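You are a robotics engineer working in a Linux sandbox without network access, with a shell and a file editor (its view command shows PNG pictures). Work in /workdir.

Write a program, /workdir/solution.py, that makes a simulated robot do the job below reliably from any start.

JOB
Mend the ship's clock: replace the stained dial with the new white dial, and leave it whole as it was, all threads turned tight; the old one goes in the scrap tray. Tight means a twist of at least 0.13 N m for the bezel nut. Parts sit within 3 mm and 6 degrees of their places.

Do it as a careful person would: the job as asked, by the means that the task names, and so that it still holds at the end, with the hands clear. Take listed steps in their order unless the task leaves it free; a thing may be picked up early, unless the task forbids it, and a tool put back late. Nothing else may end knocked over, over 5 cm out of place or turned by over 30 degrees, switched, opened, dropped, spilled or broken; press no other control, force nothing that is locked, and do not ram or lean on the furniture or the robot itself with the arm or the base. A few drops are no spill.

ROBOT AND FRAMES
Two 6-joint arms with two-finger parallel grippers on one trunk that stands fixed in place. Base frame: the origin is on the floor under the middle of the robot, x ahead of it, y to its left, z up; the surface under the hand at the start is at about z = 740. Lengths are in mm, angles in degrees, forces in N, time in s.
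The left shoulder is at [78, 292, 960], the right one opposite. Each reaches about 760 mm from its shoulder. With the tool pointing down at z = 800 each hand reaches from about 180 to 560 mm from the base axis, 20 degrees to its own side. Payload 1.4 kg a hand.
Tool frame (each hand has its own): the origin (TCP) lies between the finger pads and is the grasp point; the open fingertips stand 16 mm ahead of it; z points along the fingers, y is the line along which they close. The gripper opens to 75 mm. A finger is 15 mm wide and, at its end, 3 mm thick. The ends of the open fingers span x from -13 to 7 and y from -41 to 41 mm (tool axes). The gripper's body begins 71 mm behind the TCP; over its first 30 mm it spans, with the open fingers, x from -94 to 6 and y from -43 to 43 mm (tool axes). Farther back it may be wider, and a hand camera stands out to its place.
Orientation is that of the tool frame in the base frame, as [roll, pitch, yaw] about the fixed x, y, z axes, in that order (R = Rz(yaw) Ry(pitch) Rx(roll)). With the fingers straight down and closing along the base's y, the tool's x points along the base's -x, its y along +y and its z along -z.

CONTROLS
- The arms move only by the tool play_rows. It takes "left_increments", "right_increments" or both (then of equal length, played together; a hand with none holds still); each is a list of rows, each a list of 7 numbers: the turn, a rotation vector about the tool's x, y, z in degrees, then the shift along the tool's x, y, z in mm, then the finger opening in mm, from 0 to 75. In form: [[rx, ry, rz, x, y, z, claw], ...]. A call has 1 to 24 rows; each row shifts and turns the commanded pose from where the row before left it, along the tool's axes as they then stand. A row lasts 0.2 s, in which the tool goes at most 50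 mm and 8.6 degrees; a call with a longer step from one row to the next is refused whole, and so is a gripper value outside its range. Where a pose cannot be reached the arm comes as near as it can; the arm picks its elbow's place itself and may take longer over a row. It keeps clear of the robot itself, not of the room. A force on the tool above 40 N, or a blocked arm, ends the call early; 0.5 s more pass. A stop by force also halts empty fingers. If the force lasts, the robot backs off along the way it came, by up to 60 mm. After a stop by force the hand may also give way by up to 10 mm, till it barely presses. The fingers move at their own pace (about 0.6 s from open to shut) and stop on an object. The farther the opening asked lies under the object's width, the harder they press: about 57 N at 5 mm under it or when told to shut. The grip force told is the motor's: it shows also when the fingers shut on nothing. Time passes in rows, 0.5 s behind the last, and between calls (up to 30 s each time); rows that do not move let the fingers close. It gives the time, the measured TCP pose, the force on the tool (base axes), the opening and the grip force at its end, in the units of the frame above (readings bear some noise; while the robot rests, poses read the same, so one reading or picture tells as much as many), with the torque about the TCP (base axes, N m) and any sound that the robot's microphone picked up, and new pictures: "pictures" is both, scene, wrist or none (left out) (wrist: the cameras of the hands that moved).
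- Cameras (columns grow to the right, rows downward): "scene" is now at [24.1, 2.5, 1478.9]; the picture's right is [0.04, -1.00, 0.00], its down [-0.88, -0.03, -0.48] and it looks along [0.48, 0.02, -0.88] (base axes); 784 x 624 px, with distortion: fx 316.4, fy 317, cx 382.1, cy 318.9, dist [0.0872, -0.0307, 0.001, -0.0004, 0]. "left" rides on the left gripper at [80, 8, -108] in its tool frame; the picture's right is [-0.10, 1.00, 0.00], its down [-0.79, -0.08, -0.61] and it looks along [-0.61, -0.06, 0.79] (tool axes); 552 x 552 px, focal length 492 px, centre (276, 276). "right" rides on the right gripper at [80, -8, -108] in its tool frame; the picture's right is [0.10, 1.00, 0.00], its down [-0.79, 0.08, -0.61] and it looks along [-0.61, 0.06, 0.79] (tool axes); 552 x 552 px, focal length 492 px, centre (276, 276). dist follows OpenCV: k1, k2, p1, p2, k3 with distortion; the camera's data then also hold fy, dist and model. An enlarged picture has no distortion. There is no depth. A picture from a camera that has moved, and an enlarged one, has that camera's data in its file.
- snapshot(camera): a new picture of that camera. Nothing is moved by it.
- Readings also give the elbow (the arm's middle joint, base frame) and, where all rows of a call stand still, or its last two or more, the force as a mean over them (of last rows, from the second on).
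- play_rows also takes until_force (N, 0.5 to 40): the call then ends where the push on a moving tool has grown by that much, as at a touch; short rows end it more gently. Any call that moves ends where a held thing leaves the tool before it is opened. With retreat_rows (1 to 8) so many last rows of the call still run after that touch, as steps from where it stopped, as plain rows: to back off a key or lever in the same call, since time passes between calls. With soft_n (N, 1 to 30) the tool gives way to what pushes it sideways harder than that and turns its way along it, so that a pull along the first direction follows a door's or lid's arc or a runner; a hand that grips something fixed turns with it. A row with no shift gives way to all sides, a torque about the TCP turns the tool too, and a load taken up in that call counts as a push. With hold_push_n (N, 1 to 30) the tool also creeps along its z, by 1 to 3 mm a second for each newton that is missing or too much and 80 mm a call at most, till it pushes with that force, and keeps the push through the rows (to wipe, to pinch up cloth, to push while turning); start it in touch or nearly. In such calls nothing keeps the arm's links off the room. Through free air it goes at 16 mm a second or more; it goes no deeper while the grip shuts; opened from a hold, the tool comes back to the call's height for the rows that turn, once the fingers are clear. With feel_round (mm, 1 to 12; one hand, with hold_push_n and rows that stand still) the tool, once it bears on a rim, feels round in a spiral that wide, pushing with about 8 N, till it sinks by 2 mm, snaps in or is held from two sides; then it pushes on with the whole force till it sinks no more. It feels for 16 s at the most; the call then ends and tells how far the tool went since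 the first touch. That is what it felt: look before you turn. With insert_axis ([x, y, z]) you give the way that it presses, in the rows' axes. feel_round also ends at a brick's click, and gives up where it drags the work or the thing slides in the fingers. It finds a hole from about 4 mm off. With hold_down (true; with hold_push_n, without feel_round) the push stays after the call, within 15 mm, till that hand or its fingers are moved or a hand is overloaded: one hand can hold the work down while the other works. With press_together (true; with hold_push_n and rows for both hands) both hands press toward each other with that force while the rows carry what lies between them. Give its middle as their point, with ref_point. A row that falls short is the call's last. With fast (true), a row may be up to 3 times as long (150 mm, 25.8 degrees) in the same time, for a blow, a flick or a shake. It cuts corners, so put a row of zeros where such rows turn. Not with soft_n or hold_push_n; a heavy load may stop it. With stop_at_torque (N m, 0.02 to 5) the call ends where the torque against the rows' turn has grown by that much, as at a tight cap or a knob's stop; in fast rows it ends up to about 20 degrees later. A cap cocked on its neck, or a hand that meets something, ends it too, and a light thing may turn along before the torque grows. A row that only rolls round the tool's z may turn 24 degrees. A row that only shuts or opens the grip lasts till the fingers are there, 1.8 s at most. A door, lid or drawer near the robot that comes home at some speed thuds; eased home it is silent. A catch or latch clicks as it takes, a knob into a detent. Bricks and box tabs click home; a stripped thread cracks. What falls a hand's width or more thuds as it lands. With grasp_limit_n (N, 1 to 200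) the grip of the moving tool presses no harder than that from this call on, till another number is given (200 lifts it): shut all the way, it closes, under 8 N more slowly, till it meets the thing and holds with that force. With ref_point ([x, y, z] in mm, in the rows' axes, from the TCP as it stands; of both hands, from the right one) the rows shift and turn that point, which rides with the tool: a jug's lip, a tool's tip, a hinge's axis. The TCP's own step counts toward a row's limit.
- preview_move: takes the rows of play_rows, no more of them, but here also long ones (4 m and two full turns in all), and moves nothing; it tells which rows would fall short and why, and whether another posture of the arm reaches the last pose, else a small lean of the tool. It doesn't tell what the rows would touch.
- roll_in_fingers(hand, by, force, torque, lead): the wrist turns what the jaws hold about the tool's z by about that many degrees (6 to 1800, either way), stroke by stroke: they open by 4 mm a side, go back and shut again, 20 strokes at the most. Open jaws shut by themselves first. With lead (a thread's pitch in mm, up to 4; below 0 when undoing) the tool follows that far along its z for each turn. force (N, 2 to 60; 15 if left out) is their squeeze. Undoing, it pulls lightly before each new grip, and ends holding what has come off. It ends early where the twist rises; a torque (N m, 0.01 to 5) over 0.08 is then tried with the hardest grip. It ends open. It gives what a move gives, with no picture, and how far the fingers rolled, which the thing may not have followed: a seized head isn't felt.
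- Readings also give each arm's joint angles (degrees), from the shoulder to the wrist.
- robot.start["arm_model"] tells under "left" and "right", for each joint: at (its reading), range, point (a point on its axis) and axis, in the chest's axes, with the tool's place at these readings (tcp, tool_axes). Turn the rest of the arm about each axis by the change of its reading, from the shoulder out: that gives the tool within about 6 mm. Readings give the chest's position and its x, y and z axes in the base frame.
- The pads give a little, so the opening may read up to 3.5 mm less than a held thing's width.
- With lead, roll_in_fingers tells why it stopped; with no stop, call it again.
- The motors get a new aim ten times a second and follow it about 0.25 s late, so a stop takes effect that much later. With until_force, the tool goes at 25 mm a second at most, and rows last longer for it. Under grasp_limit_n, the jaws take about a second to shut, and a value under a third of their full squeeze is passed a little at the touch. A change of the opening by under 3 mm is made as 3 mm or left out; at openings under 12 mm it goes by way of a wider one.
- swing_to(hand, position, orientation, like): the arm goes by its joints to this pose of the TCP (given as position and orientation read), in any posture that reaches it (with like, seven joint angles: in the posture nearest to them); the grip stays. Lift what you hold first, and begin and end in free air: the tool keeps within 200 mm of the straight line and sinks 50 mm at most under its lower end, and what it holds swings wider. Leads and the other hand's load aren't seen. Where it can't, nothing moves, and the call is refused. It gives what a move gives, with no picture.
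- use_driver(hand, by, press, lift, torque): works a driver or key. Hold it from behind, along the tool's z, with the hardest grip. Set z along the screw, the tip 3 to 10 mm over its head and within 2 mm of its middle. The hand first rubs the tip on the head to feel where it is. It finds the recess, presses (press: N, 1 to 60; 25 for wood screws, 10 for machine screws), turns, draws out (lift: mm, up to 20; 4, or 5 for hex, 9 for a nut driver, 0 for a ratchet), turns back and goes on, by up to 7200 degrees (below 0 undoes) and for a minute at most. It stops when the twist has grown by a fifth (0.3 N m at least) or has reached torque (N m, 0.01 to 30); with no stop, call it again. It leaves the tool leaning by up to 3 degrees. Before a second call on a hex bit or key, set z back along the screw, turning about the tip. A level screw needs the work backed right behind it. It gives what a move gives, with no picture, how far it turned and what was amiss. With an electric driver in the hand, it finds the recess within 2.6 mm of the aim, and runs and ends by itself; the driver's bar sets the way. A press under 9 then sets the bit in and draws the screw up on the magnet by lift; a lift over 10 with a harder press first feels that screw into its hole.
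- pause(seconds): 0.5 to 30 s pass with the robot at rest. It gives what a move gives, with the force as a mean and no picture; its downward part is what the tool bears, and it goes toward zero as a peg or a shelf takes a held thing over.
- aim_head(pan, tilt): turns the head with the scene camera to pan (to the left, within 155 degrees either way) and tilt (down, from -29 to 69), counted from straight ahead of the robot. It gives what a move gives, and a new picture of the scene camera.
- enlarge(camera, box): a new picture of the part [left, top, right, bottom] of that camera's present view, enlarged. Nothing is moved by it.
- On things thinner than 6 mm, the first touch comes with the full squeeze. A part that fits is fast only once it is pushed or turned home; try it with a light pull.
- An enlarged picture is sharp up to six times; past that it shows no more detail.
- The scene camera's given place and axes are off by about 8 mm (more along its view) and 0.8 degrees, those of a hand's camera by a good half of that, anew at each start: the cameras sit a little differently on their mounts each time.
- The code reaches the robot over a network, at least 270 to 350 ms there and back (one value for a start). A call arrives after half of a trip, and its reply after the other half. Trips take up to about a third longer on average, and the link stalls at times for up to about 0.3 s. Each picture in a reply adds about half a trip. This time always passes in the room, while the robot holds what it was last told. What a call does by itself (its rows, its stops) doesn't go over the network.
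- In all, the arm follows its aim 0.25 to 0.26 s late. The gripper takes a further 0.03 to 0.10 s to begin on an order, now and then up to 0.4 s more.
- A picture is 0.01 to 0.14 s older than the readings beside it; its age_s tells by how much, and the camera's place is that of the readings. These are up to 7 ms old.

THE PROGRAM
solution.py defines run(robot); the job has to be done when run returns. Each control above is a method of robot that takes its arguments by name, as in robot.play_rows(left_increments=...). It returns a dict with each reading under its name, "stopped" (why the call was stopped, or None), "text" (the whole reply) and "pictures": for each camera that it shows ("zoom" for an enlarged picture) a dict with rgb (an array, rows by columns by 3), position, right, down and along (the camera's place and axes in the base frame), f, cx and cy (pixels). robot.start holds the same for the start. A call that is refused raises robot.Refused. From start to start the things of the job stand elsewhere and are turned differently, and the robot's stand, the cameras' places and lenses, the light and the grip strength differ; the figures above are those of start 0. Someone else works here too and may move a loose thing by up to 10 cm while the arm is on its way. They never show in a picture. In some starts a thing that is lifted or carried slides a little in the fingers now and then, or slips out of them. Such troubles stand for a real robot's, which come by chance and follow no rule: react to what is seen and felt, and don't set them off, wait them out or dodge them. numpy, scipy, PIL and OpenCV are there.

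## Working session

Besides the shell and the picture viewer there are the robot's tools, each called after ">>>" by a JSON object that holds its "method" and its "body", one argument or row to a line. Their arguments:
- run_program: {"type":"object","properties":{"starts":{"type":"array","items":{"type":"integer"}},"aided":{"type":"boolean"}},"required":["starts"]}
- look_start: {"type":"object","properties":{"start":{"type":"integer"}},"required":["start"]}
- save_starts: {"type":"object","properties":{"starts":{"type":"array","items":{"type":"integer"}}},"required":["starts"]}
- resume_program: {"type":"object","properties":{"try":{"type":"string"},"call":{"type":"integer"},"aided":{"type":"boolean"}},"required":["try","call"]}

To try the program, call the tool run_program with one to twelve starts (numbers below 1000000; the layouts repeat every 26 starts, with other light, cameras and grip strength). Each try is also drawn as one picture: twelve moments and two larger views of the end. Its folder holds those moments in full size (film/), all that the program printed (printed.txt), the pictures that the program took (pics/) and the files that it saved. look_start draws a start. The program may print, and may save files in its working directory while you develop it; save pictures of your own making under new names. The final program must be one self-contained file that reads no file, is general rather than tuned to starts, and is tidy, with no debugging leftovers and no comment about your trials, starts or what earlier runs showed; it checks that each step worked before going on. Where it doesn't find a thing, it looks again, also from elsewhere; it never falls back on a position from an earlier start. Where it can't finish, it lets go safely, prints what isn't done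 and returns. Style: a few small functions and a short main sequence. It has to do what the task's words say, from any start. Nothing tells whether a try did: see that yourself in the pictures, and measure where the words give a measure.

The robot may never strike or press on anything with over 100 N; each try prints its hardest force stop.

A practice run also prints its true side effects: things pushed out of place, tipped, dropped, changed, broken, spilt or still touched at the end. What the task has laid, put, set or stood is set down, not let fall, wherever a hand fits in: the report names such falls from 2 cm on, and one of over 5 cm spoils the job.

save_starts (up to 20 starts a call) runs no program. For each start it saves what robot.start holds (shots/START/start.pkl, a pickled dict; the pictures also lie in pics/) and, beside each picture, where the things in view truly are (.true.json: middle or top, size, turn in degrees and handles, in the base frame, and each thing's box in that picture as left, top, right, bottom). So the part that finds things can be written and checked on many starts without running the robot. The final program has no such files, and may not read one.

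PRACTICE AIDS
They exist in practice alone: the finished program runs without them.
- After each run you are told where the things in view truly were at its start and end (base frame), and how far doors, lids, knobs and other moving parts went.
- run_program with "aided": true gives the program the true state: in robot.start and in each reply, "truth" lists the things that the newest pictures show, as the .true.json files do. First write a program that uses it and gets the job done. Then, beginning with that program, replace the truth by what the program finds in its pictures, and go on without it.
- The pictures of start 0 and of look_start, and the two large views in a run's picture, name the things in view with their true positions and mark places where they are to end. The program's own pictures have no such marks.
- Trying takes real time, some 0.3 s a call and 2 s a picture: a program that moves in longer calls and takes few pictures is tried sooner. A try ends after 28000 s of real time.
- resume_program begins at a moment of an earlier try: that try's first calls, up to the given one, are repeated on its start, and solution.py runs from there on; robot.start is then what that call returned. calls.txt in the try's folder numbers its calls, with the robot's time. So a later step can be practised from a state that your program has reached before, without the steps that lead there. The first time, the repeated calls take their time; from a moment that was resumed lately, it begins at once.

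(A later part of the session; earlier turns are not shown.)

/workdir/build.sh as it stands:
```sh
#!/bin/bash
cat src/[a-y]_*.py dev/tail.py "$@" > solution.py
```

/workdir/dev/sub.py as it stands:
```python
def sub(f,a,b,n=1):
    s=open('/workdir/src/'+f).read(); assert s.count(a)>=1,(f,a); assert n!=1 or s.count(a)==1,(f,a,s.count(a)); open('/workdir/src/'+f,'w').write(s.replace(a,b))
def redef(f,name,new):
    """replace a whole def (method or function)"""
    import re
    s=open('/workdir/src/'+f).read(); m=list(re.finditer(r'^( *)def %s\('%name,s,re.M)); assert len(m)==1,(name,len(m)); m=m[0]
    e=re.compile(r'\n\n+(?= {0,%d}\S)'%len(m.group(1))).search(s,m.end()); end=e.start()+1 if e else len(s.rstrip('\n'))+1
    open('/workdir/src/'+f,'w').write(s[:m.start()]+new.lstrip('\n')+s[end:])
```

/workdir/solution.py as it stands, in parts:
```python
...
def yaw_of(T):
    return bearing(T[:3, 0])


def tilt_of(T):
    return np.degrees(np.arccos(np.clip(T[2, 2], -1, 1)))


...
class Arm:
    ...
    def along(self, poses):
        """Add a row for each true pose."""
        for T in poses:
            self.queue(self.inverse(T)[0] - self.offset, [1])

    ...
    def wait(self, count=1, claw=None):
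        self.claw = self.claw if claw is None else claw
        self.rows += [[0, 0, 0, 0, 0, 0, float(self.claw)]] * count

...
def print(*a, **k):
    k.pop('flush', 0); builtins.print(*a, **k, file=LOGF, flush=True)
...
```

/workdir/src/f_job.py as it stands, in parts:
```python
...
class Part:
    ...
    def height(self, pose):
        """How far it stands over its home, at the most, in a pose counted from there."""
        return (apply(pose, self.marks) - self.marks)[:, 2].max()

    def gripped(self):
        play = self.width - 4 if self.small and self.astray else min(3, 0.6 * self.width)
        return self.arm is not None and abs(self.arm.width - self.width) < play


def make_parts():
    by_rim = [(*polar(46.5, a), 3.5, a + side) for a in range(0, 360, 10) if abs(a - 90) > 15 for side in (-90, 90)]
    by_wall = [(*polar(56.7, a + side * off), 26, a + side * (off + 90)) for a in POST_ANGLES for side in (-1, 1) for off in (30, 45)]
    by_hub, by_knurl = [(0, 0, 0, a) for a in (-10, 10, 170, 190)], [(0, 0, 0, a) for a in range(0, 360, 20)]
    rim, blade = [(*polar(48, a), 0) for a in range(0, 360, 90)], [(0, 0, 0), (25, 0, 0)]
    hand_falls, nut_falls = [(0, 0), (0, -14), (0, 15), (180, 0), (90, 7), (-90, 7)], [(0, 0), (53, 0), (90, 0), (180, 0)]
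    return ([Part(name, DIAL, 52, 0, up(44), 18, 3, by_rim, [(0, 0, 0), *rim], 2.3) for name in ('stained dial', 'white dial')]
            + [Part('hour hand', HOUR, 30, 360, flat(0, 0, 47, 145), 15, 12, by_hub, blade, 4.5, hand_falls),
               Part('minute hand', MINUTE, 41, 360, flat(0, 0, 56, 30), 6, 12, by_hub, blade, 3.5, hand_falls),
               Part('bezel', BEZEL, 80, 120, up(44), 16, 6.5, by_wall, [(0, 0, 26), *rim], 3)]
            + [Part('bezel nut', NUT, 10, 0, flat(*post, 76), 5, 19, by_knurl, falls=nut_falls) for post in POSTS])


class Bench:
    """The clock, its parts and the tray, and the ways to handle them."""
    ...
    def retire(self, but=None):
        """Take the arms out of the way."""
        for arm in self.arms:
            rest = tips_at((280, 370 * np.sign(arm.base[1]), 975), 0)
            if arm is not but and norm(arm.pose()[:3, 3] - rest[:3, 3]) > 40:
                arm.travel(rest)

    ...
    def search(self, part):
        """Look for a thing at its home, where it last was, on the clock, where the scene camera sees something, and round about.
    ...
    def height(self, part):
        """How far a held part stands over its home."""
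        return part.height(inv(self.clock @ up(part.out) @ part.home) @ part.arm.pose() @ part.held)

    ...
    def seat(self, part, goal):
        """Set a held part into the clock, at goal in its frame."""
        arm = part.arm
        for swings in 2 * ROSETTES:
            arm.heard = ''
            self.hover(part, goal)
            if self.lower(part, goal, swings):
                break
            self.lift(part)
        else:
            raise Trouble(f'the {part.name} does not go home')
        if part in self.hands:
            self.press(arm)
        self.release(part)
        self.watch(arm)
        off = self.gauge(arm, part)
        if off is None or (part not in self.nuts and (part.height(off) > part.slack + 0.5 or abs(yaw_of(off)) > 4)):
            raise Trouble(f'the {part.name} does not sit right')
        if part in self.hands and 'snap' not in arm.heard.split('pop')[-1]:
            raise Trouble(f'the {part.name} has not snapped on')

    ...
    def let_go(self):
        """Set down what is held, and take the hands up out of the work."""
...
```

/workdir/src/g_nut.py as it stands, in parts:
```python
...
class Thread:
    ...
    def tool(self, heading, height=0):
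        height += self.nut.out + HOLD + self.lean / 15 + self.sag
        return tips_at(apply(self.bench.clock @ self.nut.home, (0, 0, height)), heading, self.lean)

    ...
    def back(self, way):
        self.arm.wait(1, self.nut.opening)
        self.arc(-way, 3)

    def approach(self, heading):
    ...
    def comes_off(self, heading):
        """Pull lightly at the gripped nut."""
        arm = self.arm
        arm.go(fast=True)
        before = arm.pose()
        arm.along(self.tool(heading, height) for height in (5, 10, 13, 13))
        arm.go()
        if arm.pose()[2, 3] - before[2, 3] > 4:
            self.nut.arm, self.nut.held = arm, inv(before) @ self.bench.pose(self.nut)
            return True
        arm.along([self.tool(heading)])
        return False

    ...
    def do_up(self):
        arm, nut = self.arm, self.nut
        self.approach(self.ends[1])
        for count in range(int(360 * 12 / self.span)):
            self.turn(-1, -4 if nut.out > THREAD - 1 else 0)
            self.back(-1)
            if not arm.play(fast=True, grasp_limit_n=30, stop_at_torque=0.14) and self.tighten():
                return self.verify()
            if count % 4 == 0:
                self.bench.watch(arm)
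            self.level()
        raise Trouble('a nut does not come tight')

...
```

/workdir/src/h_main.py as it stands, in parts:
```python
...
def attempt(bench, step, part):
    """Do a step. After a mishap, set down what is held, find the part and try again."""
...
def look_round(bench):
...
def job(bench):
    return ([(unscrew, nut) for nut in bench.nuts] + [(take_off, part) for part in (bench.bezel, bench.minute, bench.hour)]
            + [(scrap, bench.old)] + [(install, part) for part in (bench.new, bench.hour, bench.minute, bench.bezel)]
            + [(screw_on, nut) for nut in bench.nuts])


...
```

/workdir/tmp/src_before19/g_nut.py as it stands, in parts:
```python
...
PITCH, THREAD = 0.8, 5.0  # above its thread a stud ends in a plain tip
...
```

```bash
cd /workdir && for r in 64 65; do grep -B9 -A14 "^take_off: " runs/030_start$r/log.txt | grep -E "take |lift|take_off" | sed -E "s/ +/ /g; s/\[ /[/g; s/ [0-9]+s [0-9]+r\]/]/; s/ aim-read.* F / F /; s/ T \[[^]]*\]//" | cut -c1-150; echo; done; awk '/STEP 10/,/STEP 11/' runs/030_start70/log.txt | grep -E "hover|lower|guide|^install" | sed -E "s/ +/ /g; s/\[ /[/g; s/ [0-9]+s [0-9]+r\]/]/; s/ tip.* head/ head/; s/ z \[.* F / F /; s/ T \[.*//; s/ bezel//" | grep -v hover | cut -c1-110 | head -44
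```

```text
[107] STEP 3 take_off bezel
[114] take bezel rel[0.1 -0.17 0. -0. -0. 0. ] h=0.0 tip [398.1 25.17 71.08] head -41.3 z [-0.11 -0.05] F [0.7, -0.98, 0.74] w 6.0 50.2
[115] lift rows 7 [-0.73 -0.08 8.36 -0.54 0.83 -0.78] h=9.1 F [-3.2, 1.6, -5.9]
[116] lift rows 18 [-0.43 0.02 8.87 -0.49 0.51 -0.72] h=9.3 F [-1.0, 1.2, -7.2]
[117] lift rows 17 [-0.85 0.2 9.56 -0.49 0.74 -0.67] h=10.2 F [1.7, 0.0, -7.8]
[118] lift rows 17 [-0.81 0.38 9.76 -0.49 0.74 -0.82] h=10.4 F [-2.3, 1.9, -7.8]
[119] lift rows 17 [-0.92 0.25 9.96 -0.49 0.74 -0.76] h=10.6 F [-1.0, 2.0, -8.7]
take_off: the bezel does not come up
[134] take bezel rel[0.02 0.02 -0. 0. 0. 0. ] h=-0.0 tip [384.12 92.55 70.55] head 64.1 z [-0.5 -0.51] F [-2.22, 0.91, 0.74] w 5.6 50.9
[135] lift rows 7 [-1.72 -0.5 12.34 -0.34 0.64 0.08] h=12.9 F [1.3, -1.3, -4.2]
[136] lift rows 19 [-1.03 0.41 29.76 0.15 0.28 -0.09] h=30.0 F [0.3, 0.9, -3.8]
[136] lift bezel rel[-1.03 0.41 29.76 0.15 0.28 -0.09] h=30.0 tip [384.16 93.61 100.4 ] head 64.0 z [-0.45 -0.2 ] F [0.3, 0.9, -3.8] w 5.6 50.0

[105] STEP 3 take_off bezel
[112] take bezel rel[-0.29 0.51 0. 0. 0. 0. ] h=0.0 tip [396.45 16.53 71.51] head -59.5 z [0.08 0.01] F [2.1, -2.19, 2.1] w 6.0 53.8
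[113] lift rows 7 [-0.43 -0.05 7.28 -0.48 0.22 -0.7 ] h=7.7 F [0.5, 0.6, -4.9]
[114] lift rows 18 [-0.23 -0.18 8.77 -0.57 0.18 -0.96] h=9.2 F [0.5, 0.6, -6.2]
[115] lift rows 17 [-0.21 -0.18 9.27 -0.57 0.18 -0.92] h=9.7 F [3.6, -3.0, -7.2]
[116] lift rows 17 [-0.42 -0.22 9.37 -0.62 0.27 -0.94] h=9.9 F [-1.6, 2.4, -8.0]
[117] lift rows 17 [-0.37 -0.18 9.67 -0.62 0.27 -0.93] h=10.2 F [0.0, 0.3, -7.4]
take_off: the bezel does not come up
[132] take bezel rel[0.01 0.01 0. 0. 0. -0. ] h=0.0 tip [403.76 85.03 67.85] head 46.2 z [-0.05 -0.55] F [-0.42, -0.25, 0.1] w 6.1 53.7
[133] lift rows 6 [-0.75 -1.25 9.68 -0.43 0.28 -0.14] h=10.0 F [2.0, -0.8, -4.6]
[134] lift rows 19 [-5.94 -6.94 21.8 -0.94 1.19 -0.21] h=22.8 F [1.3, -0.8, -3.1]
[134] lift bezel rel[-5.94 -6.94 21.8 -0.94 1.19 -0.21] h=22.8 tip [397.26 90.5 91.14] head 46.0 z [-1.01 0.63] F [1.3, -0.8, -3.1] w 6.0 53.9

[375] guide rel[1.03 -1.4 23.57 -1.13 -0.78 -0.07] h=24.5 head -81.0 F [-0.5, 1.1, -3.1]
[378] guide rel[0.34 -0.42 20.93 -0.74 -0.79 0.04] h=21.6 head -80.9 F [-0.9, 1.6, -3.2]
[381] guide rel[0.9 -0.7 17.13 -0.61 -1.05 -0.21] h=18.0 head -81.1 F [1.1, -0.9, -1.6]
[385] guide rel[-1.88 1.97 15.59 0.79 -0.36 0.13] h=16.3 head -80.9 F [-0.6, 0.2, 0.4]
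[389] guide rel[-2.3 1.43 15.32 1.29 -0.32 0.37] h=16.4 head -80.7 F [-2.1, 0.0, 1.7]
[389] lower -> False rel[-2.3 1.43 15.32 1.29 -0.32 0.37] h=16.4 head -80.7 F [-2.1, 0.0, 1.7]
[397] guide rel[0.92 -0.95 23.73 -1.11 -0.11 0.14] h=24.7 head -80.9 F [0.0, 0.6, -2.0]
[400] guide rel[1.44 -1.29 20.94 -1. 0.03 -0.05] h=21.8 head -81.1 F [-0.9, -0.4, -2.8]
[403] guide rel[-0.04 -0.25 17.41 -0.5 0.19 -0.11] h=17.8 head -81.2 F [1.0, -0.9, -3.1]
[407] guide rel[-2.53 1.57 15.56 0.93 -0.35 0.41] h=16.3 head -80.8 F [-1.2, 1.8, -1.7]
[411] guide rel[-1.97 1.93 12.95 2.08 -1.65 0.98] h=14.7 head -80.8 F [-1.9, -1.1, 1.5]
[411] lower -> False rel[-1.97 1.93 12.95 2.08 -1.65 0.98] h=14.7 head -80.8 F [-1.9, -1.1, 1.5]
[419] guide rel[0.83 -2.47 22.89 -1.78 0.17 0.13] h=24.4 head -81.9 F [-1.3, 1.9, -3.5]
[422] guide rel[1.87 0.15 20.04 -1.18 -0.16 -0.01] h=21.0 head -81.9 F [0.6, -1.6, -3.0]
[425] guide rel[-0.43 -0.81 18.09 -1.01 0.41 0.2 ] h=18.9 head -81.7 F [0.0, -0.8, -2.4]
[429] guide rel[-1.36 3.35 16.43 0.83 0.34 -0.02] h=17.1 head -82.0 F [-0.8, 0.2, -1.9]
[433] guide rel[-1.86 3.88 16.9 1.14 0.86 0.04] h=17.9 head -82.1 F [-1.3, 0.4, 1.8]
[433] lower -> False rel[-1.86 3.88 16.9 1.14 0.86 0.04] h=17.9 head -82.1 F [-1.3, 0.4, 1.8]
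[441] guide rel[0.55 -0.86 23.07 -0.93 -0.25 0.06] h=23.9 head -82.1 F [0.0, -1.4, -1.6]
[444] guide rel[-0.35 -0.28 21.21 -0.77 -0.22 0.18] h=21.9 head -82.0 F [0.0, -0.3, -2.9]
[447] guide rel[-0.44 0.31 18.71 -0.58 -0.33 0.11] h=19.2 head -81.9 F [0.7, -0.5, -2.0]
[451] guide rel[-2.01 2.41 15.76 0.91 -0.16 0.34] h=16.5 head -81.9 F [0.1, -1.4, -0.1]
[455] guide rel[-2.58 1.62 15.83 1.66 0.28 0.53] h=17.2 head -81.8 F [-1.7, 0.3, 2.0]
[455] lower -> False rel[-2.58 1.62 15.83 1.66 0.28 0.53] h=17.2 head -81.8 F [-1.7, 0.3, 2.0]
install: the does not go home
[487] guide rel[0.57 -1.1 23.47 -0.86 -0.34 -0.25] h=24.2 head -64.6 F [-0.2, 0.0, -2.4]
[490] guide rel[0.66 -0.46 20.13 -0.6 -0.27 -0.02] h=20.6 head -64.3 F [0.5, -0.5, -3.5]
[493] guide rel[0.11 -0.02 18.3 -0.45 -0.22 -0.08] h=18.7 head -64.3 F [0.3, 0.0, -3.7]
[497] guide rel[-0.15 -0.8 9.62 -0.43 -0.22 -0.19] h=10.0 head -64.7 F [-0.7, -0.1, -3.5]
[501] guide rel[0.05 -0.82 2.47 -0.46 -0.57 -0.13] h=3.0 head -64.6 F [3.3, -3.1, -1.6]
[501] lower -> True rel[0.05 -0.82 2.47 -0.46 -0.57 -0.13] h=3.0 head -64.6 F [3.3, -3.1, -1.6]
```

```bash
cd /workdir && cat > tmp/ed.py <<'EOF'
exec(open('dev/sub.py').read())
sub('f_job.py','''        if off is None or (part not in self.nuts and (part.height(off) > part.slack + 0.5 or abs(yaw_of(off)) > 4)):
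''','''        if off is None or not (part in self.nuts or part.sits(off)):
''')
sub('f_job.py','''    def gripped(self):''','''    def sits(self, pose):
        """Whether it is down, square and level, in a pose counted from its home."""
        return self.height(pose) < self.slack + 0.5 and abs(yaw_of(pose)) < 4 and (self.small or tilt_of(pose) < 1.3)

    def gripped(self):''')
redef('h_main.py','run','''
def withdraw(bench):
    """Let go of all, and take the hands clear."""
    for _ in range(3):
        try:
            bench.let_go()
            return bench.retire()
        except Trouble as trouble:
            print(f'withdraw: {trouble}')


def run(robot):
    bench = Bench(robot)
    steps = job(bench)
    try:
        look_round(bench)
        while steps:
            attempt(bench, *steps[0])
            del steps[0]
        print('The clock is mended.')
    except Trouble as trouble:
        print(f'{trouble}. Not done:', ', '.join(f'{step.__name__} ({part.name})' for step, part in steps))
    withdraw(bench)
''')
EOF
python tmp/ed.py && cat src/[a-y]_*.py > solution.py && python - <<'EOF'
import ast,re,collections
s=open('/workdir/solution.py').read(); t=ast.parse(s)
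names=collections.Counter(re.findall(r'[A-Za-z_]\w*',s))
defs=[n.name for n in ast.walk(t) if isinstance(n,(ast.FunctionDef,ast.ClassDef))]+[x.id for n in t.body if isinstance(n,ast.Assign) for y in n.targets for x in ast.walk(y) if isinstance(x,ast.Name)]+[a.asname or a.name for n in t.body if isinstance(n,(ast.Import,ast.ImportFrom)) for a in n.names]
print('unused:',[d for d in defs if names[d]<2 and not d.startswith('__')]); print(len(s.split('\n')),'lines; longest',max(map(len,s.split('\n'))))
print([l for l in s.split('\n') if re.search(r'open\(|pickle|truth|\btrial|\bstart \d',l)])
EOF
for r in 68 72 58; do grep -B2 -A8 -E "^(unscrew|install): " runs/030_start$r/log.txt | grep -E "^[a-z_]+: |SEEK|gauge|stroke" | sed -E "s/ +/ /g; s/\[ /[/g; s/ [0-9]+s [0-9]+r\]/]/; s/ tip.*//; s/'bezel nut', //g" | cut -c1-170; echo; done
```

```text
unused: []
1562 lines; longest 139
[]
unscrew: stopped in row 5 (left hand): the held thing left the tool; the commanded pose is now the measured one
[57] gauge bezel nut -> None
unscrew: the fingers do not get down beside the bezel nut

[33] stroke False [502.16 90.16 89.14] -69 0.0 stopped in row 6 (left hand): the held thing left the tool; the commanded pose is now the measured one
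unscrew: stopped in row 6 (left hand): the held thing left the tool; the commanded pose is now the measured one
[40] gauge bezel nut -> [-0.16 -0. 5.04 -0.19 -0.2 -0. ]
[40] SEEK bezel nut [504.8 73.97 821. ] yaw -27 tilt 0 home [([504, 71, 827], -18, 0), ([395, 127, 822], -27, 0), ([401, 5, 822], -27, 0)]
[47] stroke False [517.1 59.98 93.39] -4 0.0 stopped in row 8 (left hand): the held thing left the tool; the commanded pose is now the measured one
unscrew: stopped in row 8 (left hand): the held thing left the tool; the commanded pose is now the measured one
install: the bezel is not in its place
install: the bezel is not in the fingers

[340] gauge minute hand -> [0.25 -0.28 0.32 -0.29 0.05 6.6 ]
install: the minute hand does not sit right
[347] gauge minute hand -> [0.3 -0.32 0.74 0.08 0.4 6.49]
[347] SEEK minute hand [267.16 98.18 796. ] yaw -66 tilt 0 home [('minute hand', [275, 86, 800], -90, 0)]
install: the bezel is not in its place
```

```bash
cd /workdir && cat > tmp/ed.py <<'EOF'
exec(open('dev/sub.py').read())
redef('g_nut.py','arc','''
    def arc(self, way, height, pace):
        headings = np.linspace(*self.ends[::way], int(self.span / pace) + 2)[1:]
        self.arm.along([self.tool(heading, height) for heading in headings] + [self.tool(headings[-1])])
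''')
redef('g_nut.py','turn','''
    def turn(self, way):
        """Grip and turn. A nut near the end of its thread is held down and turned slowly."""
        height, pace = (-4, 12) if self.nut.out > THREAD - 1 else (0, 23)
        self.nut.out = float(np.clip(self.nut.out + way * PITCH * self.span / 360, 0, THREAD))
        self.arm.wait(1, 0)
        self.arc(way, height, pace)
''')
sub('g_nut.py',"self.arc(-way, 3)","self.arc(-way, 3, 23)")
sub('g_nut.py',"self.turn(-1, -4 if nut.out > THREAD - 1 else 0)","self.turn(-1)")
sub('g_nut.py','''        arm, nut = self.arm, self.nut
        self.approach(self.ends[1])''','''        arm = self.arm
        self.approach(self.ends[1])''')
EOF
python tmp/ed.py && ./build.sh dev/x0.py dev/x2.py && timeout 500 python dev/fake.py 17; cat src/[a-y]_*.py > solution.py && python -c "import solution" && rm -rf __pycache__ && cp -r src src_031 && sed -n '/^    def turn(self, way)/,/^    def rewind/p' src/g_nut.py | head -70
```

```text
== 17 bezel0 minul0 hourl8 stair24 whitl0 hourl8 minul0 bezel0 bezel16 bezel24 bezel0   calls 285 pics 182 sim 926 cpu 59
    def turn(self, way):
        """Grip and turn. A nut near the end of its thread is held down and turned slowly."""
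        height, pace = (-4, 12) if self.nut.out > THREAD - 1 else (0, 23)
        self.nut.out = float(np.clip(self.nut.out + way * PITCH * self.span / 360, 0, THREAD))
        self.arm.wait(1, 0)
        self.arc(way, height, pace)

    def back(self, way):
        self.arm.wait(1, self.nut.opening)
        self.arc(-way, 3, 23)

    def approach(self, heading):
        bench, arm = self.bench, self.arm
        bench.retire(arm)
        arm.claw = self.nut.opening
        arm.travel(self.tool(heading, 28))
        for heights in ((14,), (6, 0)):
            bench.watch(arm)
            for height in heights:
                arm.ease(self.tool(heading, height))
        self.sag = 0.6 * ((arm.aim - arm.read)[2, 3] + 2)

    def comes_off(self, heading):
        """Pull lightly at the gripped nut."""
        arm = self.arm
        arm.go(fast=True)
        before = arm.pose()
        arm.along(self.tool(heading, height) for height in (5, 10, 13, 13))
        arm.go()
        if arm.pose()[2, 3] - before[2, 3] > 4:
            self.nut.arm, self.nut.held = arm, inv(before) @ self.bench.pose(self.nut)
            return True
        arm.along([self.tool(heading)])
        return False

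    def undo(self):
        arm = self.arm
        self.approach(self.ends[0])
        for count in range(int(360 * 12 / self.span)):
            self.turn(1)
            if self.nut.out == THREAD and self.comes_off(self.ends[1]):
                return
            self.back(1)
            arm.go(fast=True)
            if count % 4 == 0:
                self.bench.watch(arm)
            self.level()
        raise Trouble('a nut does not come off')

    def do_up(self):
        arm = self.arm
        self.approach(self.ends[1])
        for count in range(int(360 * 12 / self.span)):
            self.turn(-1)
            self.back(-1)
            if not arm.play(fast=True, grasp_limit_n=30, stop_at_torque=0.14) and self.tighten():
                return self.verify()
            if count % 4 == 0:
                self.bench.watch(arm)
            self.level()
        raise Trouble('a nut does not come tight')

    def rewind(self):
```

```bash
cd /workdir && cat src/[a-y]_*.py | cmp - solution.py && diff -r src src_031 && tail -26 solution.py && ls runs | grep -E "^03"
```

```text
            + [(scrap, bench.old)] + [(install, part) for part in (bench.new, bench.hour, bench.minute, bench.bezel)]
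            + [(screw_on, nut) for nut in bench.nuts])


def withdraw(bench):
    """Let go of all, and take the hands clear."""
    for _ in range(3):
        try:
            bench.let_go()
            return bench.retire()
        except Trouble as trouble:
            print(f'withdraw: {trouble}')


def run(robot):
    bench = Bench(robot)
    steps = job(bench)
    try:
        look_round(bench)
        while steps:
            attempt(bench, *steps[0])
            del steps[0]
        print('The clock is mended.')
    except Trouble as trouble:
        print(f'{trouble}. Not done:', ', '.join(f'{step.__name__} ({part.name})' for step, part in steps))
    withdraw(bench)
030_start58
030_start63
030_start64
030_start65
030_start66
030_start68
030_start69
030_start70
030_start72
030_start73
030_start75
030_start77
```

>>> {"method": "run_program", "body": {
  "starts": [125,105,120,121,124,117,104,106,108,110,119,123],
  "aided": false
}}

```text
start 125: the program ran to its end; ended at 1492 s after 555 calls; force stops 0; side effects: none; picture: runs/031_start125/film.png
truly, at the start (base frame, mm): clock case middle [452.0, 8.0, 783.0], turned -100.0 degrees; white dial middle [241.0, 155.0, 745.0], turned -107.0 degrees; glazed bezel middle [437.0, 11.0, 800.0], turned -100.0 degrees; hour hand middle [454.0, 17.0, 792.0], turned -100.0 degrees; minute hand middle [452.0, -7.0, 800.0], turned -100.0 degrees; bezel nut middle [471.0, -58.0, 822.0], turned -100.0 degrees; bezel nut middle [493.0, 63.0, 822.0], turned -100.0 degrees; bezel nut middle [377.0, 22.0, 822.0], turned -100.0 degrees; stained dial middle [449.0, 9.0, 789.0], turned -100.0 degrees; scrap tray top [430.0, -232.0, 744.0], turned -90.0 degrees; scrap tray middle [430.0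, -232.0, 748.0], turned -90.0 degrees; ship clock leaflet middle [704.0, 29.0, 873.0], turned -87.0 degrees; red lock knob middle [288.0, 472.0, 746.0], turned -90.0 degrees; rest saddle middle [367.0, 474.0, 759.0], turned -90.0 degrees; tailstock middle [458.0, 469.0, 780.0], turned -90.0 degrees
truly, at the end (base frame, mm): clock case middle [452.0, 9.0, 783.0], turned -100.0 degrees; white dial middle [448.0, 9.0, 789.0], turned -100.0 degrees; glazed bezel middle [437.0, 11.0, 800.0], turned -100.0 degrees; hour hand middle [453.0, 17.0, 792.0], turned -99.0 degrees; minute hand middle [451.0, -6.0, 800.0], turned -99.0 degrees; bezel nut middle [471.0, -57.0, 822.0], turned 88.0 degrees; bezel nut middle [492.0, 64.0, 822.0], turned 93.0 degrees; bezel nut middle [376.0, 22.0, 822.0], turned -4.0 degrees; stained dial middle [434.0, -238.0, 749.0], turned -72.0 degrees; scrap tray top [430.0, -232.0, 744.0], turned -90.0 degrees; red lock knob middle [288.0, 472.0, 746.0], turned -90.0 degrees; steel clamp nut middle [230.0, 472.0, 747.0], turned -90.0 degrees; rest saddle middle [367.0, 474.0, 759.0], turned -90.0 degrees; tail runner middle [300.0, 582.0, 766.0], turned -90.0 degrees; tailstock middle [458.0, 469.0, 780.0], turned -90.0 degrees; scrap tray middle [430.0, -232.0, 748.0], turned -90.0 degrees
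The clock is mended.

start 105: the program ran to its end; ended at 1672 s after 591 calls; force stops 0; side effects: none; picture: runs/031_start105/film.png
truly, at the start (base frame, mm): clock case middle [487.0, 65.0, 783.0], turned -110.0 degrees; white dial middle [491.0, 292.0, 745.0], turned -86.0 degrees; glazed bezel middle [472.0, 70.0, 800.0], turned -110.0 degrees; hour hand middle [490.0, 73.0, 792.0], turned -110.0 degrees; minute hand middle [484.0, 51.0, 800.0], turned -110.0 degrees; bezel nut middle [494.0, -3.0, 822.0], turned -110.0 degrees; bezel nut middle [536.0, 113.0, 822.0], turned -110.0 degrees; bezel nut middle [415.0, 91.0, 822.0], turned -110.0 degrees; stained dial middle [483.0, 66.0, 789.0], turned -110.0 degrees; scrap tray top [419.0, -141.0, 744.0], turned -82.0 degrees; steel clamp nut middle [280.0, 472.0, 747.0], turned -90.0 degrees; red lock knob middle [338.0, 472.0, 746.0], turned -90.0 degrees; tail runner middle [350.0, 582.0, 766.0], turned -90.0 degrees; rest saddle middle [416.0, 474.0, 759.0], turned -90.0 degrees; black drill chuck middle [278.0, 687.0, 766.0], turned 10.0 degrees; scrap tray middle [419.0, -141.0, 748.0], turned -82.0 degrees
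truly, at the end (base frame, mm): clock case middle [487.0, 65.0, 783.0], turned -109.0 degrees; white dial middle [483.0, 66.0, 789.0], turned -109.0 degrees; glazed bezel middle [472.0, 70.0, 800.0], turned -110.0 degrees; hour hand middle [489.0, 74.0, 792.0], turned -108.0 degrees; minute hand middle [485.0, 51.0, 800.0], turned -105.0 degrees; bezel nut middle [495.0, -3.0, 822.0], turned -98.0 degrees; bezel nut middle [535.0, 113.0, 822.0], turned -66.0 degrees; bezel nut middle [414.0, 90.0, 822.0], turned 43.0 degrees; stained dial middle [420.0, -142.0, 749.0], turned -112.0 degrees; scrap tray top [419.0, -141.0, 744.0], turned -83.0 degrees; steel clamp nut middle [280.0, 472.0, 747.0], turned -90.0 degrees; red lock knob middle [338.0, 472.0, 746.0], turned -90.0 degrees; rest saddle middle [416.0, 474.0, 759.0], turned -90.0 degrees; tail runner middle [350.0, 582.0, 766.0], turned -90.0 degrees; tailstock middle [508.0, 469.0, 780.0], turned -90.0 degrees; scrap tray middle [419.0, -141.0, 748.0], turned -83.0 degrees
take_off: the bezel does not come up
The clock is mended.

start 120: the program ran to its end; ended at 1564 s after 577 calls; force stops 0; side effects: none; picture: runs/031_start120/film.png
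truly, at the start (base frame, mm): clock case middle [494.0, 72.0, 783.0], turned -94.0 degrees; white dial middle [504.0, 300.0, 745.0], turned -66.0 degrees; glazed bezel middle [479.0, 73.0, 800.0], turned -94.0 degrees; hour hand middle [495.0, 80.0, 792.0], turned -94.0 degrees; minute hand middle [495.0, 57.0, 800.0], turned -94.0 degrees; bezel nut middle [520.0, 8.0, 822.0], turned -94.0 degrees; bezel nut middle [528.0, 131.0, 822.0], turned -94.0 degrees; bezel nut middle [418.0, 77.0, 822.0], turned -94.0 degrees; stained dial middle [490.0, 72.0, 789.0], turned -94.0 degrees; scrap tray top [530.0, -182.0, 744.0], turned -90.0 degrees; scrap tray middle [530.0, -182.0, 748.0], turned -90.0 degrees; steel clamp nut middle [330.0, 522.0, 747.0], turned -90.0 degrees; red lock knob middle [388.0, 522.0, 746.0], turned -90.0 degrees
truly, at the end (base frame, mm): clock case middle [493.0, 72.0, 783.0], turned -93.0 degrees; white dial middle [490.0, 72.0, 789.0], turned -93.0 degrees; glazed bezel middle [478.0, 72.0, 800.0], turned -93.0 degrees; hour hand middle [493.0, 80.0, 792.0], turned -93.0 degrees; minute hand middle [494.0, 57.0, 800.0], turned -92.0 degrees; bezel nut middle [519.0, 9.0, 822.0], turned -46.0 degrees; bezel nut middle [526.0, 131.0, 822.0], turned 4.0 degrees; bezel nut middle [417.0, 76.0, 822.0], turned 63.0 degrees; stained dial middle [524.0, -190.0, 749.0], turned -141.0 degrees; scrap tray top [530.0, -182.0, 744.0], turned -90.0 degrees; steel clamp nut middle [330.0, 522.0, 747.0], turned -90.0 degrees; red lock knob middle [388.0, 522.0, 746.0], turned -90.0 degrees; rest saddle middle [467.0, 524.0, 759.0], turned -90.0 degrees; tail runner middle [400.0, 632.0, 766.0], turned -90.0 degrees; tailstock middle [558.0, 519.0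, 780.0], turned -90.0 degrees; scrap tray middle [530.0, -182.0, 748.0], turned -90.0 degrees
The clock is mended.

start 121: the program ran to its end; ended at 1595 s after 586 calls; force stops 0; side effects: none; picture: runs/031_start121/film.png
truly, at the start (base frame, mm): clock case middle [489.0, 79.0, 783.0], turned -141.0 degrees; white dial middle [480.0, 331.0, 745.0], turned -134.0 degrees; glazed bezel middle [479.0, 91.0, 800.0], turned -141.0 degrees; hour hand middle [495.0, 84.0, 792.0], turned -141.0 degrees; minute hand middle [479.0, 68.0, 800.0], turned -141.0 degrees; bezel nut middle [459.0, 17.0, 822.0], turned -141.0 degrees; bezel nut middle [555.0, 94.0, 822.0], turned -141.0 degrees; bezel nut middle [441.0, 139.0, 822.0], turned -141.0 degrees; stained dial middle [486.0, 82.0, 789.0], turned -141.0 degrees; scrap tray top [530.0, -182.0, 744.0], turned -90.0 degrees; scrap tray middle [530.0, -182.0, 748.0], turned -90.0 degrees; steel clamp nut middle [330.0, 522.0, 747.0], turned -90.0 degrees; red lock knob middle [388.0, 522.0, 746.0], turned -90.0 degrees
truly, at the end (base frame, mm): clock case middle [489.0, 80.0, 783.0], turned -140.0 degrees; white dial middle [487.0, 82.0, 789.0], turned -140.0 degrees; glazed bezel middle [480.0, 91.0, 800.0], turned -140.0 degrees; hour hand middle [496.0, 85.0, 792.0], turned -139.0 degrees; minute hand middle [479.0, 69.0, 800.0], turned -139.0 degrees; bezel nut middle [461.0, 17.0, 822.0], turned 67.0 degrees; bezel nut middle [555.0, 96.0, 822.0], turned -107.0 degrees; bezel nut middle [440.0, 138.0, 822.0], turned 25.0 degrees; stained dial middle [541.0, -175.0, 749.0], turned -176.0 degrees; scrap tray top [530.0, -182.0, 744.0], turned -90.0 degrees; steel clamp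 nut middle [330.0, 522.0, 747.0], turned -90.0 degrees; red lock knob middle [388.0, 522.0, 746.0], turned -90.0 degrees; rest saddle middle [467.0, 524.0, 759.0], turned -90.0 degrees; tail runner middle [400.0, 632.0, 766.0], turned -90.0 degrees; tailstock middle [558.0, 519.0, 780.0], turned -90.0 degrees; scrap tray middle [530.0, -182.0, 748.0], turned -90.0 degrees
take_off: the bezel does not come up
The clock is mended.

start 124: the program ran to its end; ended at 1139 s after 425 calls; force stops 0; side effects: none; picture: runs/031_start124/film.png
truly, at the start (base frame, mm): clock case middle [435.0, 73.0, 783.0], turned -26.0 degrees; white dial middle [402.0, 293.0, 745.0], turned -73.0 degrees; glazed bezel middle [429.0, 59.0, 800.0], turned -26.0 degrees; hour hand middle [428.0, 77.0, 792.0], turned -26.0 degrees; minute hand middle [449.0, 69.0, 800.0], turned -26.0 degrees; bezel nut middle [504.0, 73.0, 822.0], turned -26.0 degrees; bezel nut middle [393.0, 127.0, 822.0], turned -26.0 degrees; bezel nut middle [402.0, 4.0, 822.0], turned -26.0 degrees; stained dial middle [434.0, 70.0, 789.0], turned -26.0 degrees; red lock knob middle [338.0, 472.0, 746.0], turned -90.0 degrees; steel clamp nut middle [280.0, 472.0, 747.0], turned -90.0 degrees; rest saddle middle [417.0, 474.0, 759.0], turned -90.0 degrees; scrap tray middle [480.0, -232.0, 748.0], turned -90.0 degrees; tailstock middle [508.0, 469.0, 780.0], turned -90.0 degrees; tail runner middle [350.0, 582.0, 766.0], turned -90.0 degrees
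truly, at the end (base frame, mm): clock case middle [435.0, 73.0, 783.0], turned -26.0 degrees; white dial middle [447.0, 302.0, 745.0], turned -72.0 degrees; glazed bezel middle [325.0, -86.0, 756.0], turned -39.0 degrees; hour hand middle [294.0, 127.0, 744.0], turned -59.0 degrees; minute hand middle [308.0, 108.0, 753.0], turned -59.0 degrees; bezel nut middle [458.0, 195.0, 746.0], turned 157.0 degrees; bezel nut middle [351.0, 162.0, 746.0], turned -150.0 degrees; bezel nut middle [314.0, 40.0, 746.0], turned 146.0 degrees; stained dial middle [485.0, -231.0, 749.0], turned -131.0 degrees; scrap tray top [480.0, -232.0, 744.0], turned -90.0 degrees; steel clamp nut middle [280.0, 472.0, 747.0], turned -90.0 degrees; red lock knob middle [338.0, 472.0, 746.0], turned -90.0 degrees; rest saddle middle [417.0, 474.0, 759.0], turned -90.0 degrees; tail runner middle [350.0, 582.0, 766.0], turned -90.0 degrees; tailstock middle [508.0, 469.0, 780.0], turned -90.0 degrees; scrap tray middle [480.0, -232.0, 748.0], turned -90.0 degrees
take_off: a pose was out of reach
install: the white dial does not come up
install: the white dial does not come up
install: the white dial is not in its place
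install: the white dial does not come up
install: the white dial does not come up
install: the white dial does not come up
install: the white dial does not come up
install has failed for the white dial. Not done: install (white dial), install (hour hand), install (minute hand), install (bezel), screw_on (bezel nut), screw_on (bezel nut), screw_on (bezel nut)

start 117: the program ran to its end; ended at 1754 s after 662 calls; force stops 0; side effects: none; picture: runs/031_start117/film.png
truly, at the start (base frame, mm): clock case middle [452.0, 47.0, 783.0], turned -89.0 degrees; white dial middle [395.0, 257.0, 745.0], turned 110.0 degrees; glazed bezel middle [437.0, 47.0, 800.0], turned -89.0 degrees; hour hand middle [452.0, 56.0, 792.0], turned -89.0 degrees; minute hand middle [455.0, 32.0, 800.0], turned -89.0 degrees; bezel nut middle [484.0, -14.0, 822.0], turned -89.0 degrees; bezel nut middle [481.0, 109.0, 822.0], turned -89.0 degrees; bezel nut middle [376.0, 45.0, 822.0], turned -89.0 degrees; stained dial middle [449.0, 47.0, 789.0], turned -89.0 degrees; scrap tray middle [430.0, -182.0, 748.0], turned -90.0 degrees; ship clock leaflet middle [671.0, 48.0, 873.0], turned -94.0 degrees; red lock knob middle [288.0, 522.0, 746.0], turned -90.0 degrees; steel clamp nut middle [230.0, 522.0, 747.0], turned -90.0 degrees; rest saddle middle [367.0, 524.0, 759.0], turned -90.0 degrees
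truly, at the end (base frame, mm): clock case middle [452.0, 47.0, 783.0], turned -89.0 degrees; white dial middle [449.0, 46.0, 789.0], turned -89.0 degrees; glazed bezel middle [437.0, 46.0, 800.0], turned -89.0 degrees; hour hand middle [452.0, 55.0, 792.0], turned -88.0 degrees; minute hand middle [455.0, 32.0, 800.0], turned -87.0 degrees; bezel nut middle [483.0, -14.0, 822.0], turned 31.0 degrees; bezel nut middle [481.0, 109.0, 822.0], turned 106.0 degrees; bezel nut middle [376.0, 45.0, 822.0], turned 75.0 degrees; stained dial middle [436.0, -180.0, 749.0], turned -44.0 degrees; scrap tray top [430.0, -182.0, 744.0], turned -90.0 degrees; red lock knob middle [288.0, 522.0, 746.0], turned -90.0 degrees; steel clamp nut middle [230.0, 522.0, 747.0], turned -90.0 degrees; rest saddle middle [367.0, 524.0, 759.0], turned -90.0 degrees; tailstock middle [458.0, 519.0, 780.0], turned -90.0 degrees; tail runner middle [300.0, 632.0, 766.0], turned -90.0 degrees; scrap tray middle [430.0, -182.0, 748.0], turned -90.0 degrees
take_off: the bezel does not come up
take_off: the minute hand does not come up
install: stopped in row 6 (left hand): the held thing left the tool; the commanded pose is now the measured one
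The clock is mended.

start 104: the program ran to its end; ended at 1840 s after 725 calls; force stops 0; side effects: none; picture: runs/031_start104/film.png
truly, at the start (base frame, mm): clock case middle [380.0, 77.0, 783.0], turned -106.0 degrees; white dial middle [629.0, 258.0, 745.0], turned -102.0 degrees; glazed bezel middle [365.0, 81.0, 800.0], turned -106.0 degrees; hour hand middle [382.0, 86.0, 792.0], turned -106.0 degrees; minute hand middle [377.0, 63.0, 800.0], turned -106.0 degrees; bezel nut middle [391.0, 10.0, 822.0], turned -106.0 degrees; bezel nut middle [426.0, 128.0, 822.0], turned -106.0 degrees; bezel nut middle [306.0, 99.0, 822.0], turned -106.0 degrees; stained dial middle [376.0, 78.0, 789.0], turned -106.0 degrees; scrap tray middle [480.0, -232.0, 748.0], turned -90.0 degrees; steel clamp nut middle [280.0, 472.0, 747.0], turned -90.0 degrees; red lock knob middle [338.0, 472.0, 746.0], turned -90.0 degrees; rest saddle middle [417.0, 474.0, 759.0], turned -90.0 degrees
truly, at the end (base frame, mm): clock case middle [380.0, 77.0, 783.0], turned -106.0 degrees; white dial middle [376.0, 78.0, 789.0], turned -105.0 degrees; glazed bezel middle [365.0, 81.0, 800.0], turned -106.0 degrees; hour hand middle [382.0, 86.0, 792.0], turned -106.0 degrees; minute hand middle [378.0, 63.0, 800.0], turned -105.0 degrees; bezel nut middle [392.0, 10.0, 822.0], turned 54.0 degrees; bezel nut middle [425.0, 128.0, 822.0], turned 56.0 degrees; bezel nut middle [306.0, 98.0, 822.0], turned 139.0 degrees; stained dial middle [474.0, -235.0, 749.0], turned -99.0 degrees; scrap tray top [480.0, -232.0, 744.0], turned -90.0 degrees; steel clamp nut middle [280.0, 472.0, 747.0], turned -90.0 degrees; red lock knob middle [338.0, 472.0, 746.0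], turned -90.0 degrees; rest saddle middle [417.0, 474.0, 759.0], turned -90.0 degrees; tail runner middle [350.0, 582.0, 766.0], turned -90.0 degrees; scrap tray middle [480.0, -232.0, 748.0], turned -90.0 degrees; tailstock middle [508.0, 469.0, 780.0], turned -90.0 degrees
look_round: the clock is not in sight
scrap: the clock is not in its place
scrap: stopped in row 8 (right hand): the held thing left the tool; the commanded pose is now the measured one
install: the bezel does not go home
screw_on: the bezel nut is not in its place
The clock is mended.

start 106: the program ran to its end; ended at 1387 s after 543 calls; force stops 0; side effects: none; picture: runs/031_start106/film.png
truly, at the start (base frame, mm): clock case middle [390.0, 77.0, 783.0], turned -51.0 degrees; white dial middle [293.0, 304.0, 745.0], turned 162.0 degrees; glazed bezel middle [378.0, 67.0, 800.0], turned -51.0 degrees; hour hand middle [385.0, 83.0, 792.0], turned -51.0 degrees; minute hand middle [401.0, 67.0, 800.0], turned -51.0 degrees; bezel nut middle [452.0, 48.0, 822.0], turned -51.0 degrees; bezel nut middle [374.0, 143.0, 822.0], turned -51.0 degrees; bezel nut middle [331.0, 28.0, 822.0], turned -51.0 degrees; stained dial middle [387.0, 74.0, 789.0], turned -51.0 degrees; scrap tray middle [430.0, -182.0, 748.0], turned -90.0 degrees; ship clock leaflet middle [663.0, 87.0, 873.0], turned -103.0 degrees; red lock knob middle [288.0, 522.0, 746.0], turned -90.0 degrees; rest saddle middle [366.0, 524.0, 759.0], turned -90.0 degrees; steel clamp nut middle [230.0, 522.0, 747.0], turned -90.0 degrees; tailstock middle [458.0, 519.0, 780.0], turned -90.0 degrees
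truly, at the end (base frame, mm): clock case middle [389.0, 77.0, 783.0], turned -50.0 degrees; white dial middle [387.0, 75.0, 789.0], turned -50.0 degrees; glazed bezel middle [377.0, 67.0, 800.0], turned -51.0 degrees; hour hand middle [384.0, 84.0, 792.0], turned -51.0 degrees; minute hand middle [400.0, 67.0, 800.0], turned -51.0 degrees; bezel nut middle [452.0, 49.0, 822.0], turned 120.0 degrees; bezel nut middle [373.0, 143.0, 822.0], turned -142.0 degrees; bezel nut middle [330.0, 28.0, 822.0], turned 22.0 degrees; stained dial middle [427.0, -186.0, 749.0], turned -133.0 degrees; scrap tray top [430.0, -182.0, 744.0], turned -90.0 degrees; red lock knob middle [288.0, 522.0, 746.0], turned -90.0 degrees; steel clamp nut middle [230.0, 522.0, 747.0], turned -90.0 degrees; rest saddle middle [366.0, 524.0, 759.0], turned -90.0 degrees; tailstock middle [458.0, 519.0, 780.0], turned -90.0 degrees; tail runner middle [300.0, 632.0, 766.0], turned -90.0 degrees; scrap tray middle [430.0, -182.0, 748.0], turned -90.0 degrees
The clock is mended.

start 108: the program ran to its end; ended at 2104 s after 643 calls; force stops 0; side effects: none; picture: runs/031_start108/film.png
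truly, at the start (base frame, mm): clock case middle [324.0, -9.0, 783.0], turned -130.0 degrees; white dial middle [431.0, 179.0, 745.0], turned -179.0 degrees; glazed bezel middle [313.0, 0.0, 800.0], turned -130.0 degrees; hour hand middle [330.0, -3.0, 792.0], turned -130.0 degrees; minute hand middle [317.0, -22.0, 800.0], turned -130.0 degrees; bezel nut middle [308.0, -76.0, 822.0], turned -130.0 degrees; bezel nut middle [387.0, 18.0, 822.0], turned -130.0 degrees; bezel nut middle [266.0, 40.0, 822.0], turned -130.0 degrees; stained dial middle [322.0, -7.0, 789.0], turned -130.0 degrees; scrap tray top [480.0, -232.0, 744.0], turned -90.0 degrees; scrap tray middle [480.0, -232.0, 748.0], turned -90.0 degrees
truly, at the end (base frame, mm): clock case middle [324.0, -9.0, 783.0], turned -130.0 degrees; white dial middle [395.0, 82.0, 757.0], turned -174.0 degrees; glazed bezel middle [316.0, -171.0, 756.0], turned -142.0 degrees; hour hand middle [472.0, -46.0, 744.0], turned -27.0 degrees; minute hand middle [336.0, -321.0, 744.0], turned 153.0 degrees; bezel nut middle [424.0, -96.0, 746.0], turned 28.0 degrees; bezel nut middle [302.0, 119.0, 746.0], turned 91.0 degrees; stained dial middle [487.0, -231.0, 749.0], turned -155.0 degrees; scrap tray top [480.0, -232.0, 744.0], turned -90.0 degrees; steel clamp nut middle [280.0, 472.0, 747.0], turned -90.0 degrees; red lock knob middle [338.0, 472.0, 746.0], turned -90.0 degrees; rest saddle middle [417.0, 474.0, 759.0], turned -90.0 degrees; tail runner middle [350.0, 582.0, 766.0], turned -90.0 degrees; tailstock middle [508.0, 469.0, 780.0], turned -90.0 degrees; scrap tray middle [480.0, -232.0, 748.0], turned -90.0 degrees; black drill chuck middle [278.0, 687.0, 766.0], turned 10.0 degrees
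install: stopped in row 6 (left hand): the held thing left the tool; the commanded pose is now the measured one
install: the white dial is lost
install: the white dial is lost
install: the white dial is lost
install: the white dial is lost
install: the white dial is lost
install: the white dial is lost
install has failed for the white dial. Not done: install (white dial), install (hour hand), install (minute hand), install (bezel), screw_on (bezel nut), screw_on (bezel nut), screw_on (bezel nut)

start 110: the program ran to its end; ended at 1547 s after 610 calls; force stops 0; side effects: none; picture: runs/031_start110/film.png
truly, at the start (base frame, mm): clock case middle [273.0, 100.0, 783.0], turned -96.0 degrees; white dial middle [399.0, -74.0, 745.0], turned 17.0 degrees; glazed bezel middle [258.0, 102.0, 800.0], turned -96.0 degrees; hour hand middle [274.0, 109.0, 792.0], turned -96.0 degrees; minute hand middle [273.0, 86.0, 800.0], turned -96.0 degrees; bezel nut middle [296.0, 36.0, 822.0], turned -96.0 degrees; bezel nut middle [309.0, 158.0, 822.0], turned -96.0 degrees; bezel nut middle [197.0, 109.0, 822.0], turned -96.0 degrees; stained dial middle [269.0, 101.0, 789.0], turned -96.0 degrees; scrap tray top [430.0, -232.0, 744.0], turned -90.0 degrees; scrap tray middle [430.0, -232.0, 748.0], turned -90.0 degrees; red lock knob middle [288.0, 472.0, 746.0], turned -90.0 degrees; steel clamp nut middle [230.0, 472.0, 747.0], turned -90.0 degrees; rest saddle middle [366.0, 474.0, 759.0], turned -90.0 degrees; tailstock middle [458.0, 469.0, 780.0], turned -90.0 degrees; ship clock leaflet middle [679.0, 44.0, 873.0], turned -79.0 degrees
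truly, at the end (base frame, mm): clock case middle [273.0, 100.0, 783.0], turned -96.0 degrees; white dial middle [269.0, 101.0, 789.0], turned -96.0 degrees; glazed bezel middle [258.0, 102.0, 800.0], turned -96.0 degrees; hour hand middle [274.0, 109.0, 792.0], turned -96.0 degrees; minute hand middle [273.0, 85.0, 800.0], turned -96.0 degrees; bezel nut middle [296.0, 36.0, 822.0], turned 23.0 degrees; bezel nut middle [309.0, 158.0, 822.0], turned 69.0 degrees; bezel nut middle [197.0, 108.0, 822.0], turned -24.0 degrees; stained dial middle [431.0, -236.0, 749.0], turned -142.0 degrees; scrap tray top [430.0, -232.0, 744.0], turned -90.0 degrees; red lock knob middle [288.0, 472.0, 746.0], turned -90.0 degrees; steel clamp nut middle [230.0, 472.0, 747.0], turned -90.0 degrees; rest saddle middle [366.0, 474.0, 759.0], turned -90.0 degrees; tail runner middle [300.0, 582.0, 766.0], turned -90.0 degrees; tailstock middle [458.0, 469.0, 780.0], turned -90.0 degrees; scrap tray middle [430.0, -232.0, 748.0], turned -90.0 degrees
The clock is mended.

start 119: the program ran to its end; ended at 1672 s after 635 calls; force stops 0; side effects: none; picture: runs/031_start119/film.png
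truly, at the start (base frame, mm): clock case middle [321.0, 9.0, 783.0], turned -76.0 degrees; white dial middle [488.0, 315.0, 745.0], turned -94.0 degrees; glazed bezel middle [306.0, 6.0, 800.0], turned -76.0 degrees; hour hand middle [319.0, 18.0, 792.0], turned -76.0 degrees; minute hand middle [326.0, -4.0, 800.0], turned -76.0 degrees; bezel nut middle [365.0, -43.0, 822.0], turned -76.0 degrees; bezel nut middle [335.0, 76.0, 822.0], turned -76.0 degrees; bezel nut middle [247.0, -9.0, 822.0], turned -76.0 degrees; stained dial middle [317.0, 8.0, 789.0], turned -76.0 degrees; scrap tray top [430.0, -232.0, 744.0], turned -90.0 degrees; scrap tray middle [430.0, -232.0, 748.0], turned -90.0 degrees; ship clock leaflet middle [643.0, -110.0, 873.0], turned -93.0 degrees; red lock knob middle [288.0, 472.0, 746.0], turned -90.0 degrees; steel clamp nut middle [230.0, 472.0, 747.0], turned -90.0 degrees; rest saddle middle [367.0, 474.0, 759.0], turned -90.0 degrees; tailstock middle [458.0, 469.0, 780.0], turned -90.0 degrees
truly, at the end (base frame, mm): clock case middle [321.0, 8.0, 783.0], turned -76.0 degrees; white dial middle [317.0, 7.0, 789.0], turned -76.0 degrees; glazed bezel middle [306.0, 5.0, 800.0], turned -76.0 degrees; hour hand middle [319.0, 17.0, 792.0], turned -76.0 degrees; minute hand middle [326.0, -6.0, 800.0], turned -77.0 degrees; bezel nut middle [364.0, -45.0, 822.0], turned 39.0 degrees; bezel nut middle [336.0, 75.0, 822.0], turned 66.0 degrees; bezel nut middle [246.0, -10.0, 822.0], turned -137.0 degrees; stained dial middle [439.0, -237.0, 749.0], turned -120.0 degrees; scrap tray top [430.0, -232.0, 744.0], turned -90.0 degrees; red lock knob middle [288.0, 472.0, 746.0], turned -90.0 degrees; steel clamp nut middle [230.0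, 472.0, 747.0], turned -90.0 degrees; rest saddle middle [367.0, 474.0, 759.0], turned -90.0 degrees; tail runner middle [300.0, 582.0, 766.0], turned -90.0 degrees; scrap tray middle [430.0, -232.0, 748.0], turned -90.0 degrees; tailstock middle [458.0, 469.0, 780.0], turned -90.0 degrees
unscrew: the clock is not in its place
unscrew: the clock is not in its place
install: the white dial is not in its place
screw_on: stopped in row 7 (left hand): the held thing left the tool; the commanded pose is now the measured one
The clock is mended.

start 123: the program ran to its end; ended at 1513 s after 551 calls; force stops 0; side effects: none; picture: runs/031_start123/film.png
truly, at the start (base frame, mm): clock case middle [399.0, 22.0, 783.0], turned -122.0 degrees; white dial middle [564.0, 230.0, 745.0], turned 65.0 degrees; glazed bezel middle [386.0, 30.0, 800.0], turned -122.0 degrees; hour hand middle [404.0, 29.0, 792.0], turned -122.0 degrees; minute hand middle [393.0, 8.0, 800.0], turned -122.0 degrees; bezel nut middle [392.0, -46.0, 822.0], turned -122.0 degrees; bezel nut middle [457.0, 58.0, 822.0], turned -122.0 degrees; bezel nut middle [334.0, 62.0, 822.0], turned -122.0 degrees; stained dial middle [396.0, 24.0, 789.0], turned -122.0 degrees; scrap tray top [530.0, -182.0, 744.0], turned -90.0 degrees; scrap tray middle [530.0, -182.0, 748.0], turned -90.0 degrees
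truly, at the end (base frame, mm): clock case middle [399.0, 22.0, 783.0], turned -122.0 degrees; white dial middle [396.0, 23.0, 789.0], turned -123.0 degrees; glazed bezel middle [385.0, 30.0, 800.0], turned -123.0 degrees; hour hand middle [403.0, 29.0, 792.0], turned -122.0 degrees; minute hand middle [393.0, 8.0, 800.0], turned -122.0 degrees; bezel nut middle [391.0, -46.0, 822.0], turned 23.0 degrees; bezel nut middle [457.0, 57.0, 822.0], turned 73.0 degrees; bezel nut middle [334.0, 63.0, 822.0], turned -5.0 degrees; stained dial middle [534.0, -183.0, 749.0], turned -167.0 degrees; scrap tray top [530.0, -182.0, 744.0], turned -90.0 degrees; steel clamp nut middle [330.0, 522.0, 747.0], turned -90.0 degrees; red lock knob middle [388.0, 522.0, 746.0], turned -90.0 degrees; rest saddle middle [467.0, 524.0, 759.0], turned -90.0 degrees; tail runner middle [400.0, 632.0, 766.0], turned -90.0 degrees; scrap tray middle [530.0, -182.0, 748.0], turned -90.0 degrees; tailstock middle [558.0, 519.0, 780.0], turned -90.0 degrees
screw_on: the bezel nut is not in its place
The clock is mended.
```

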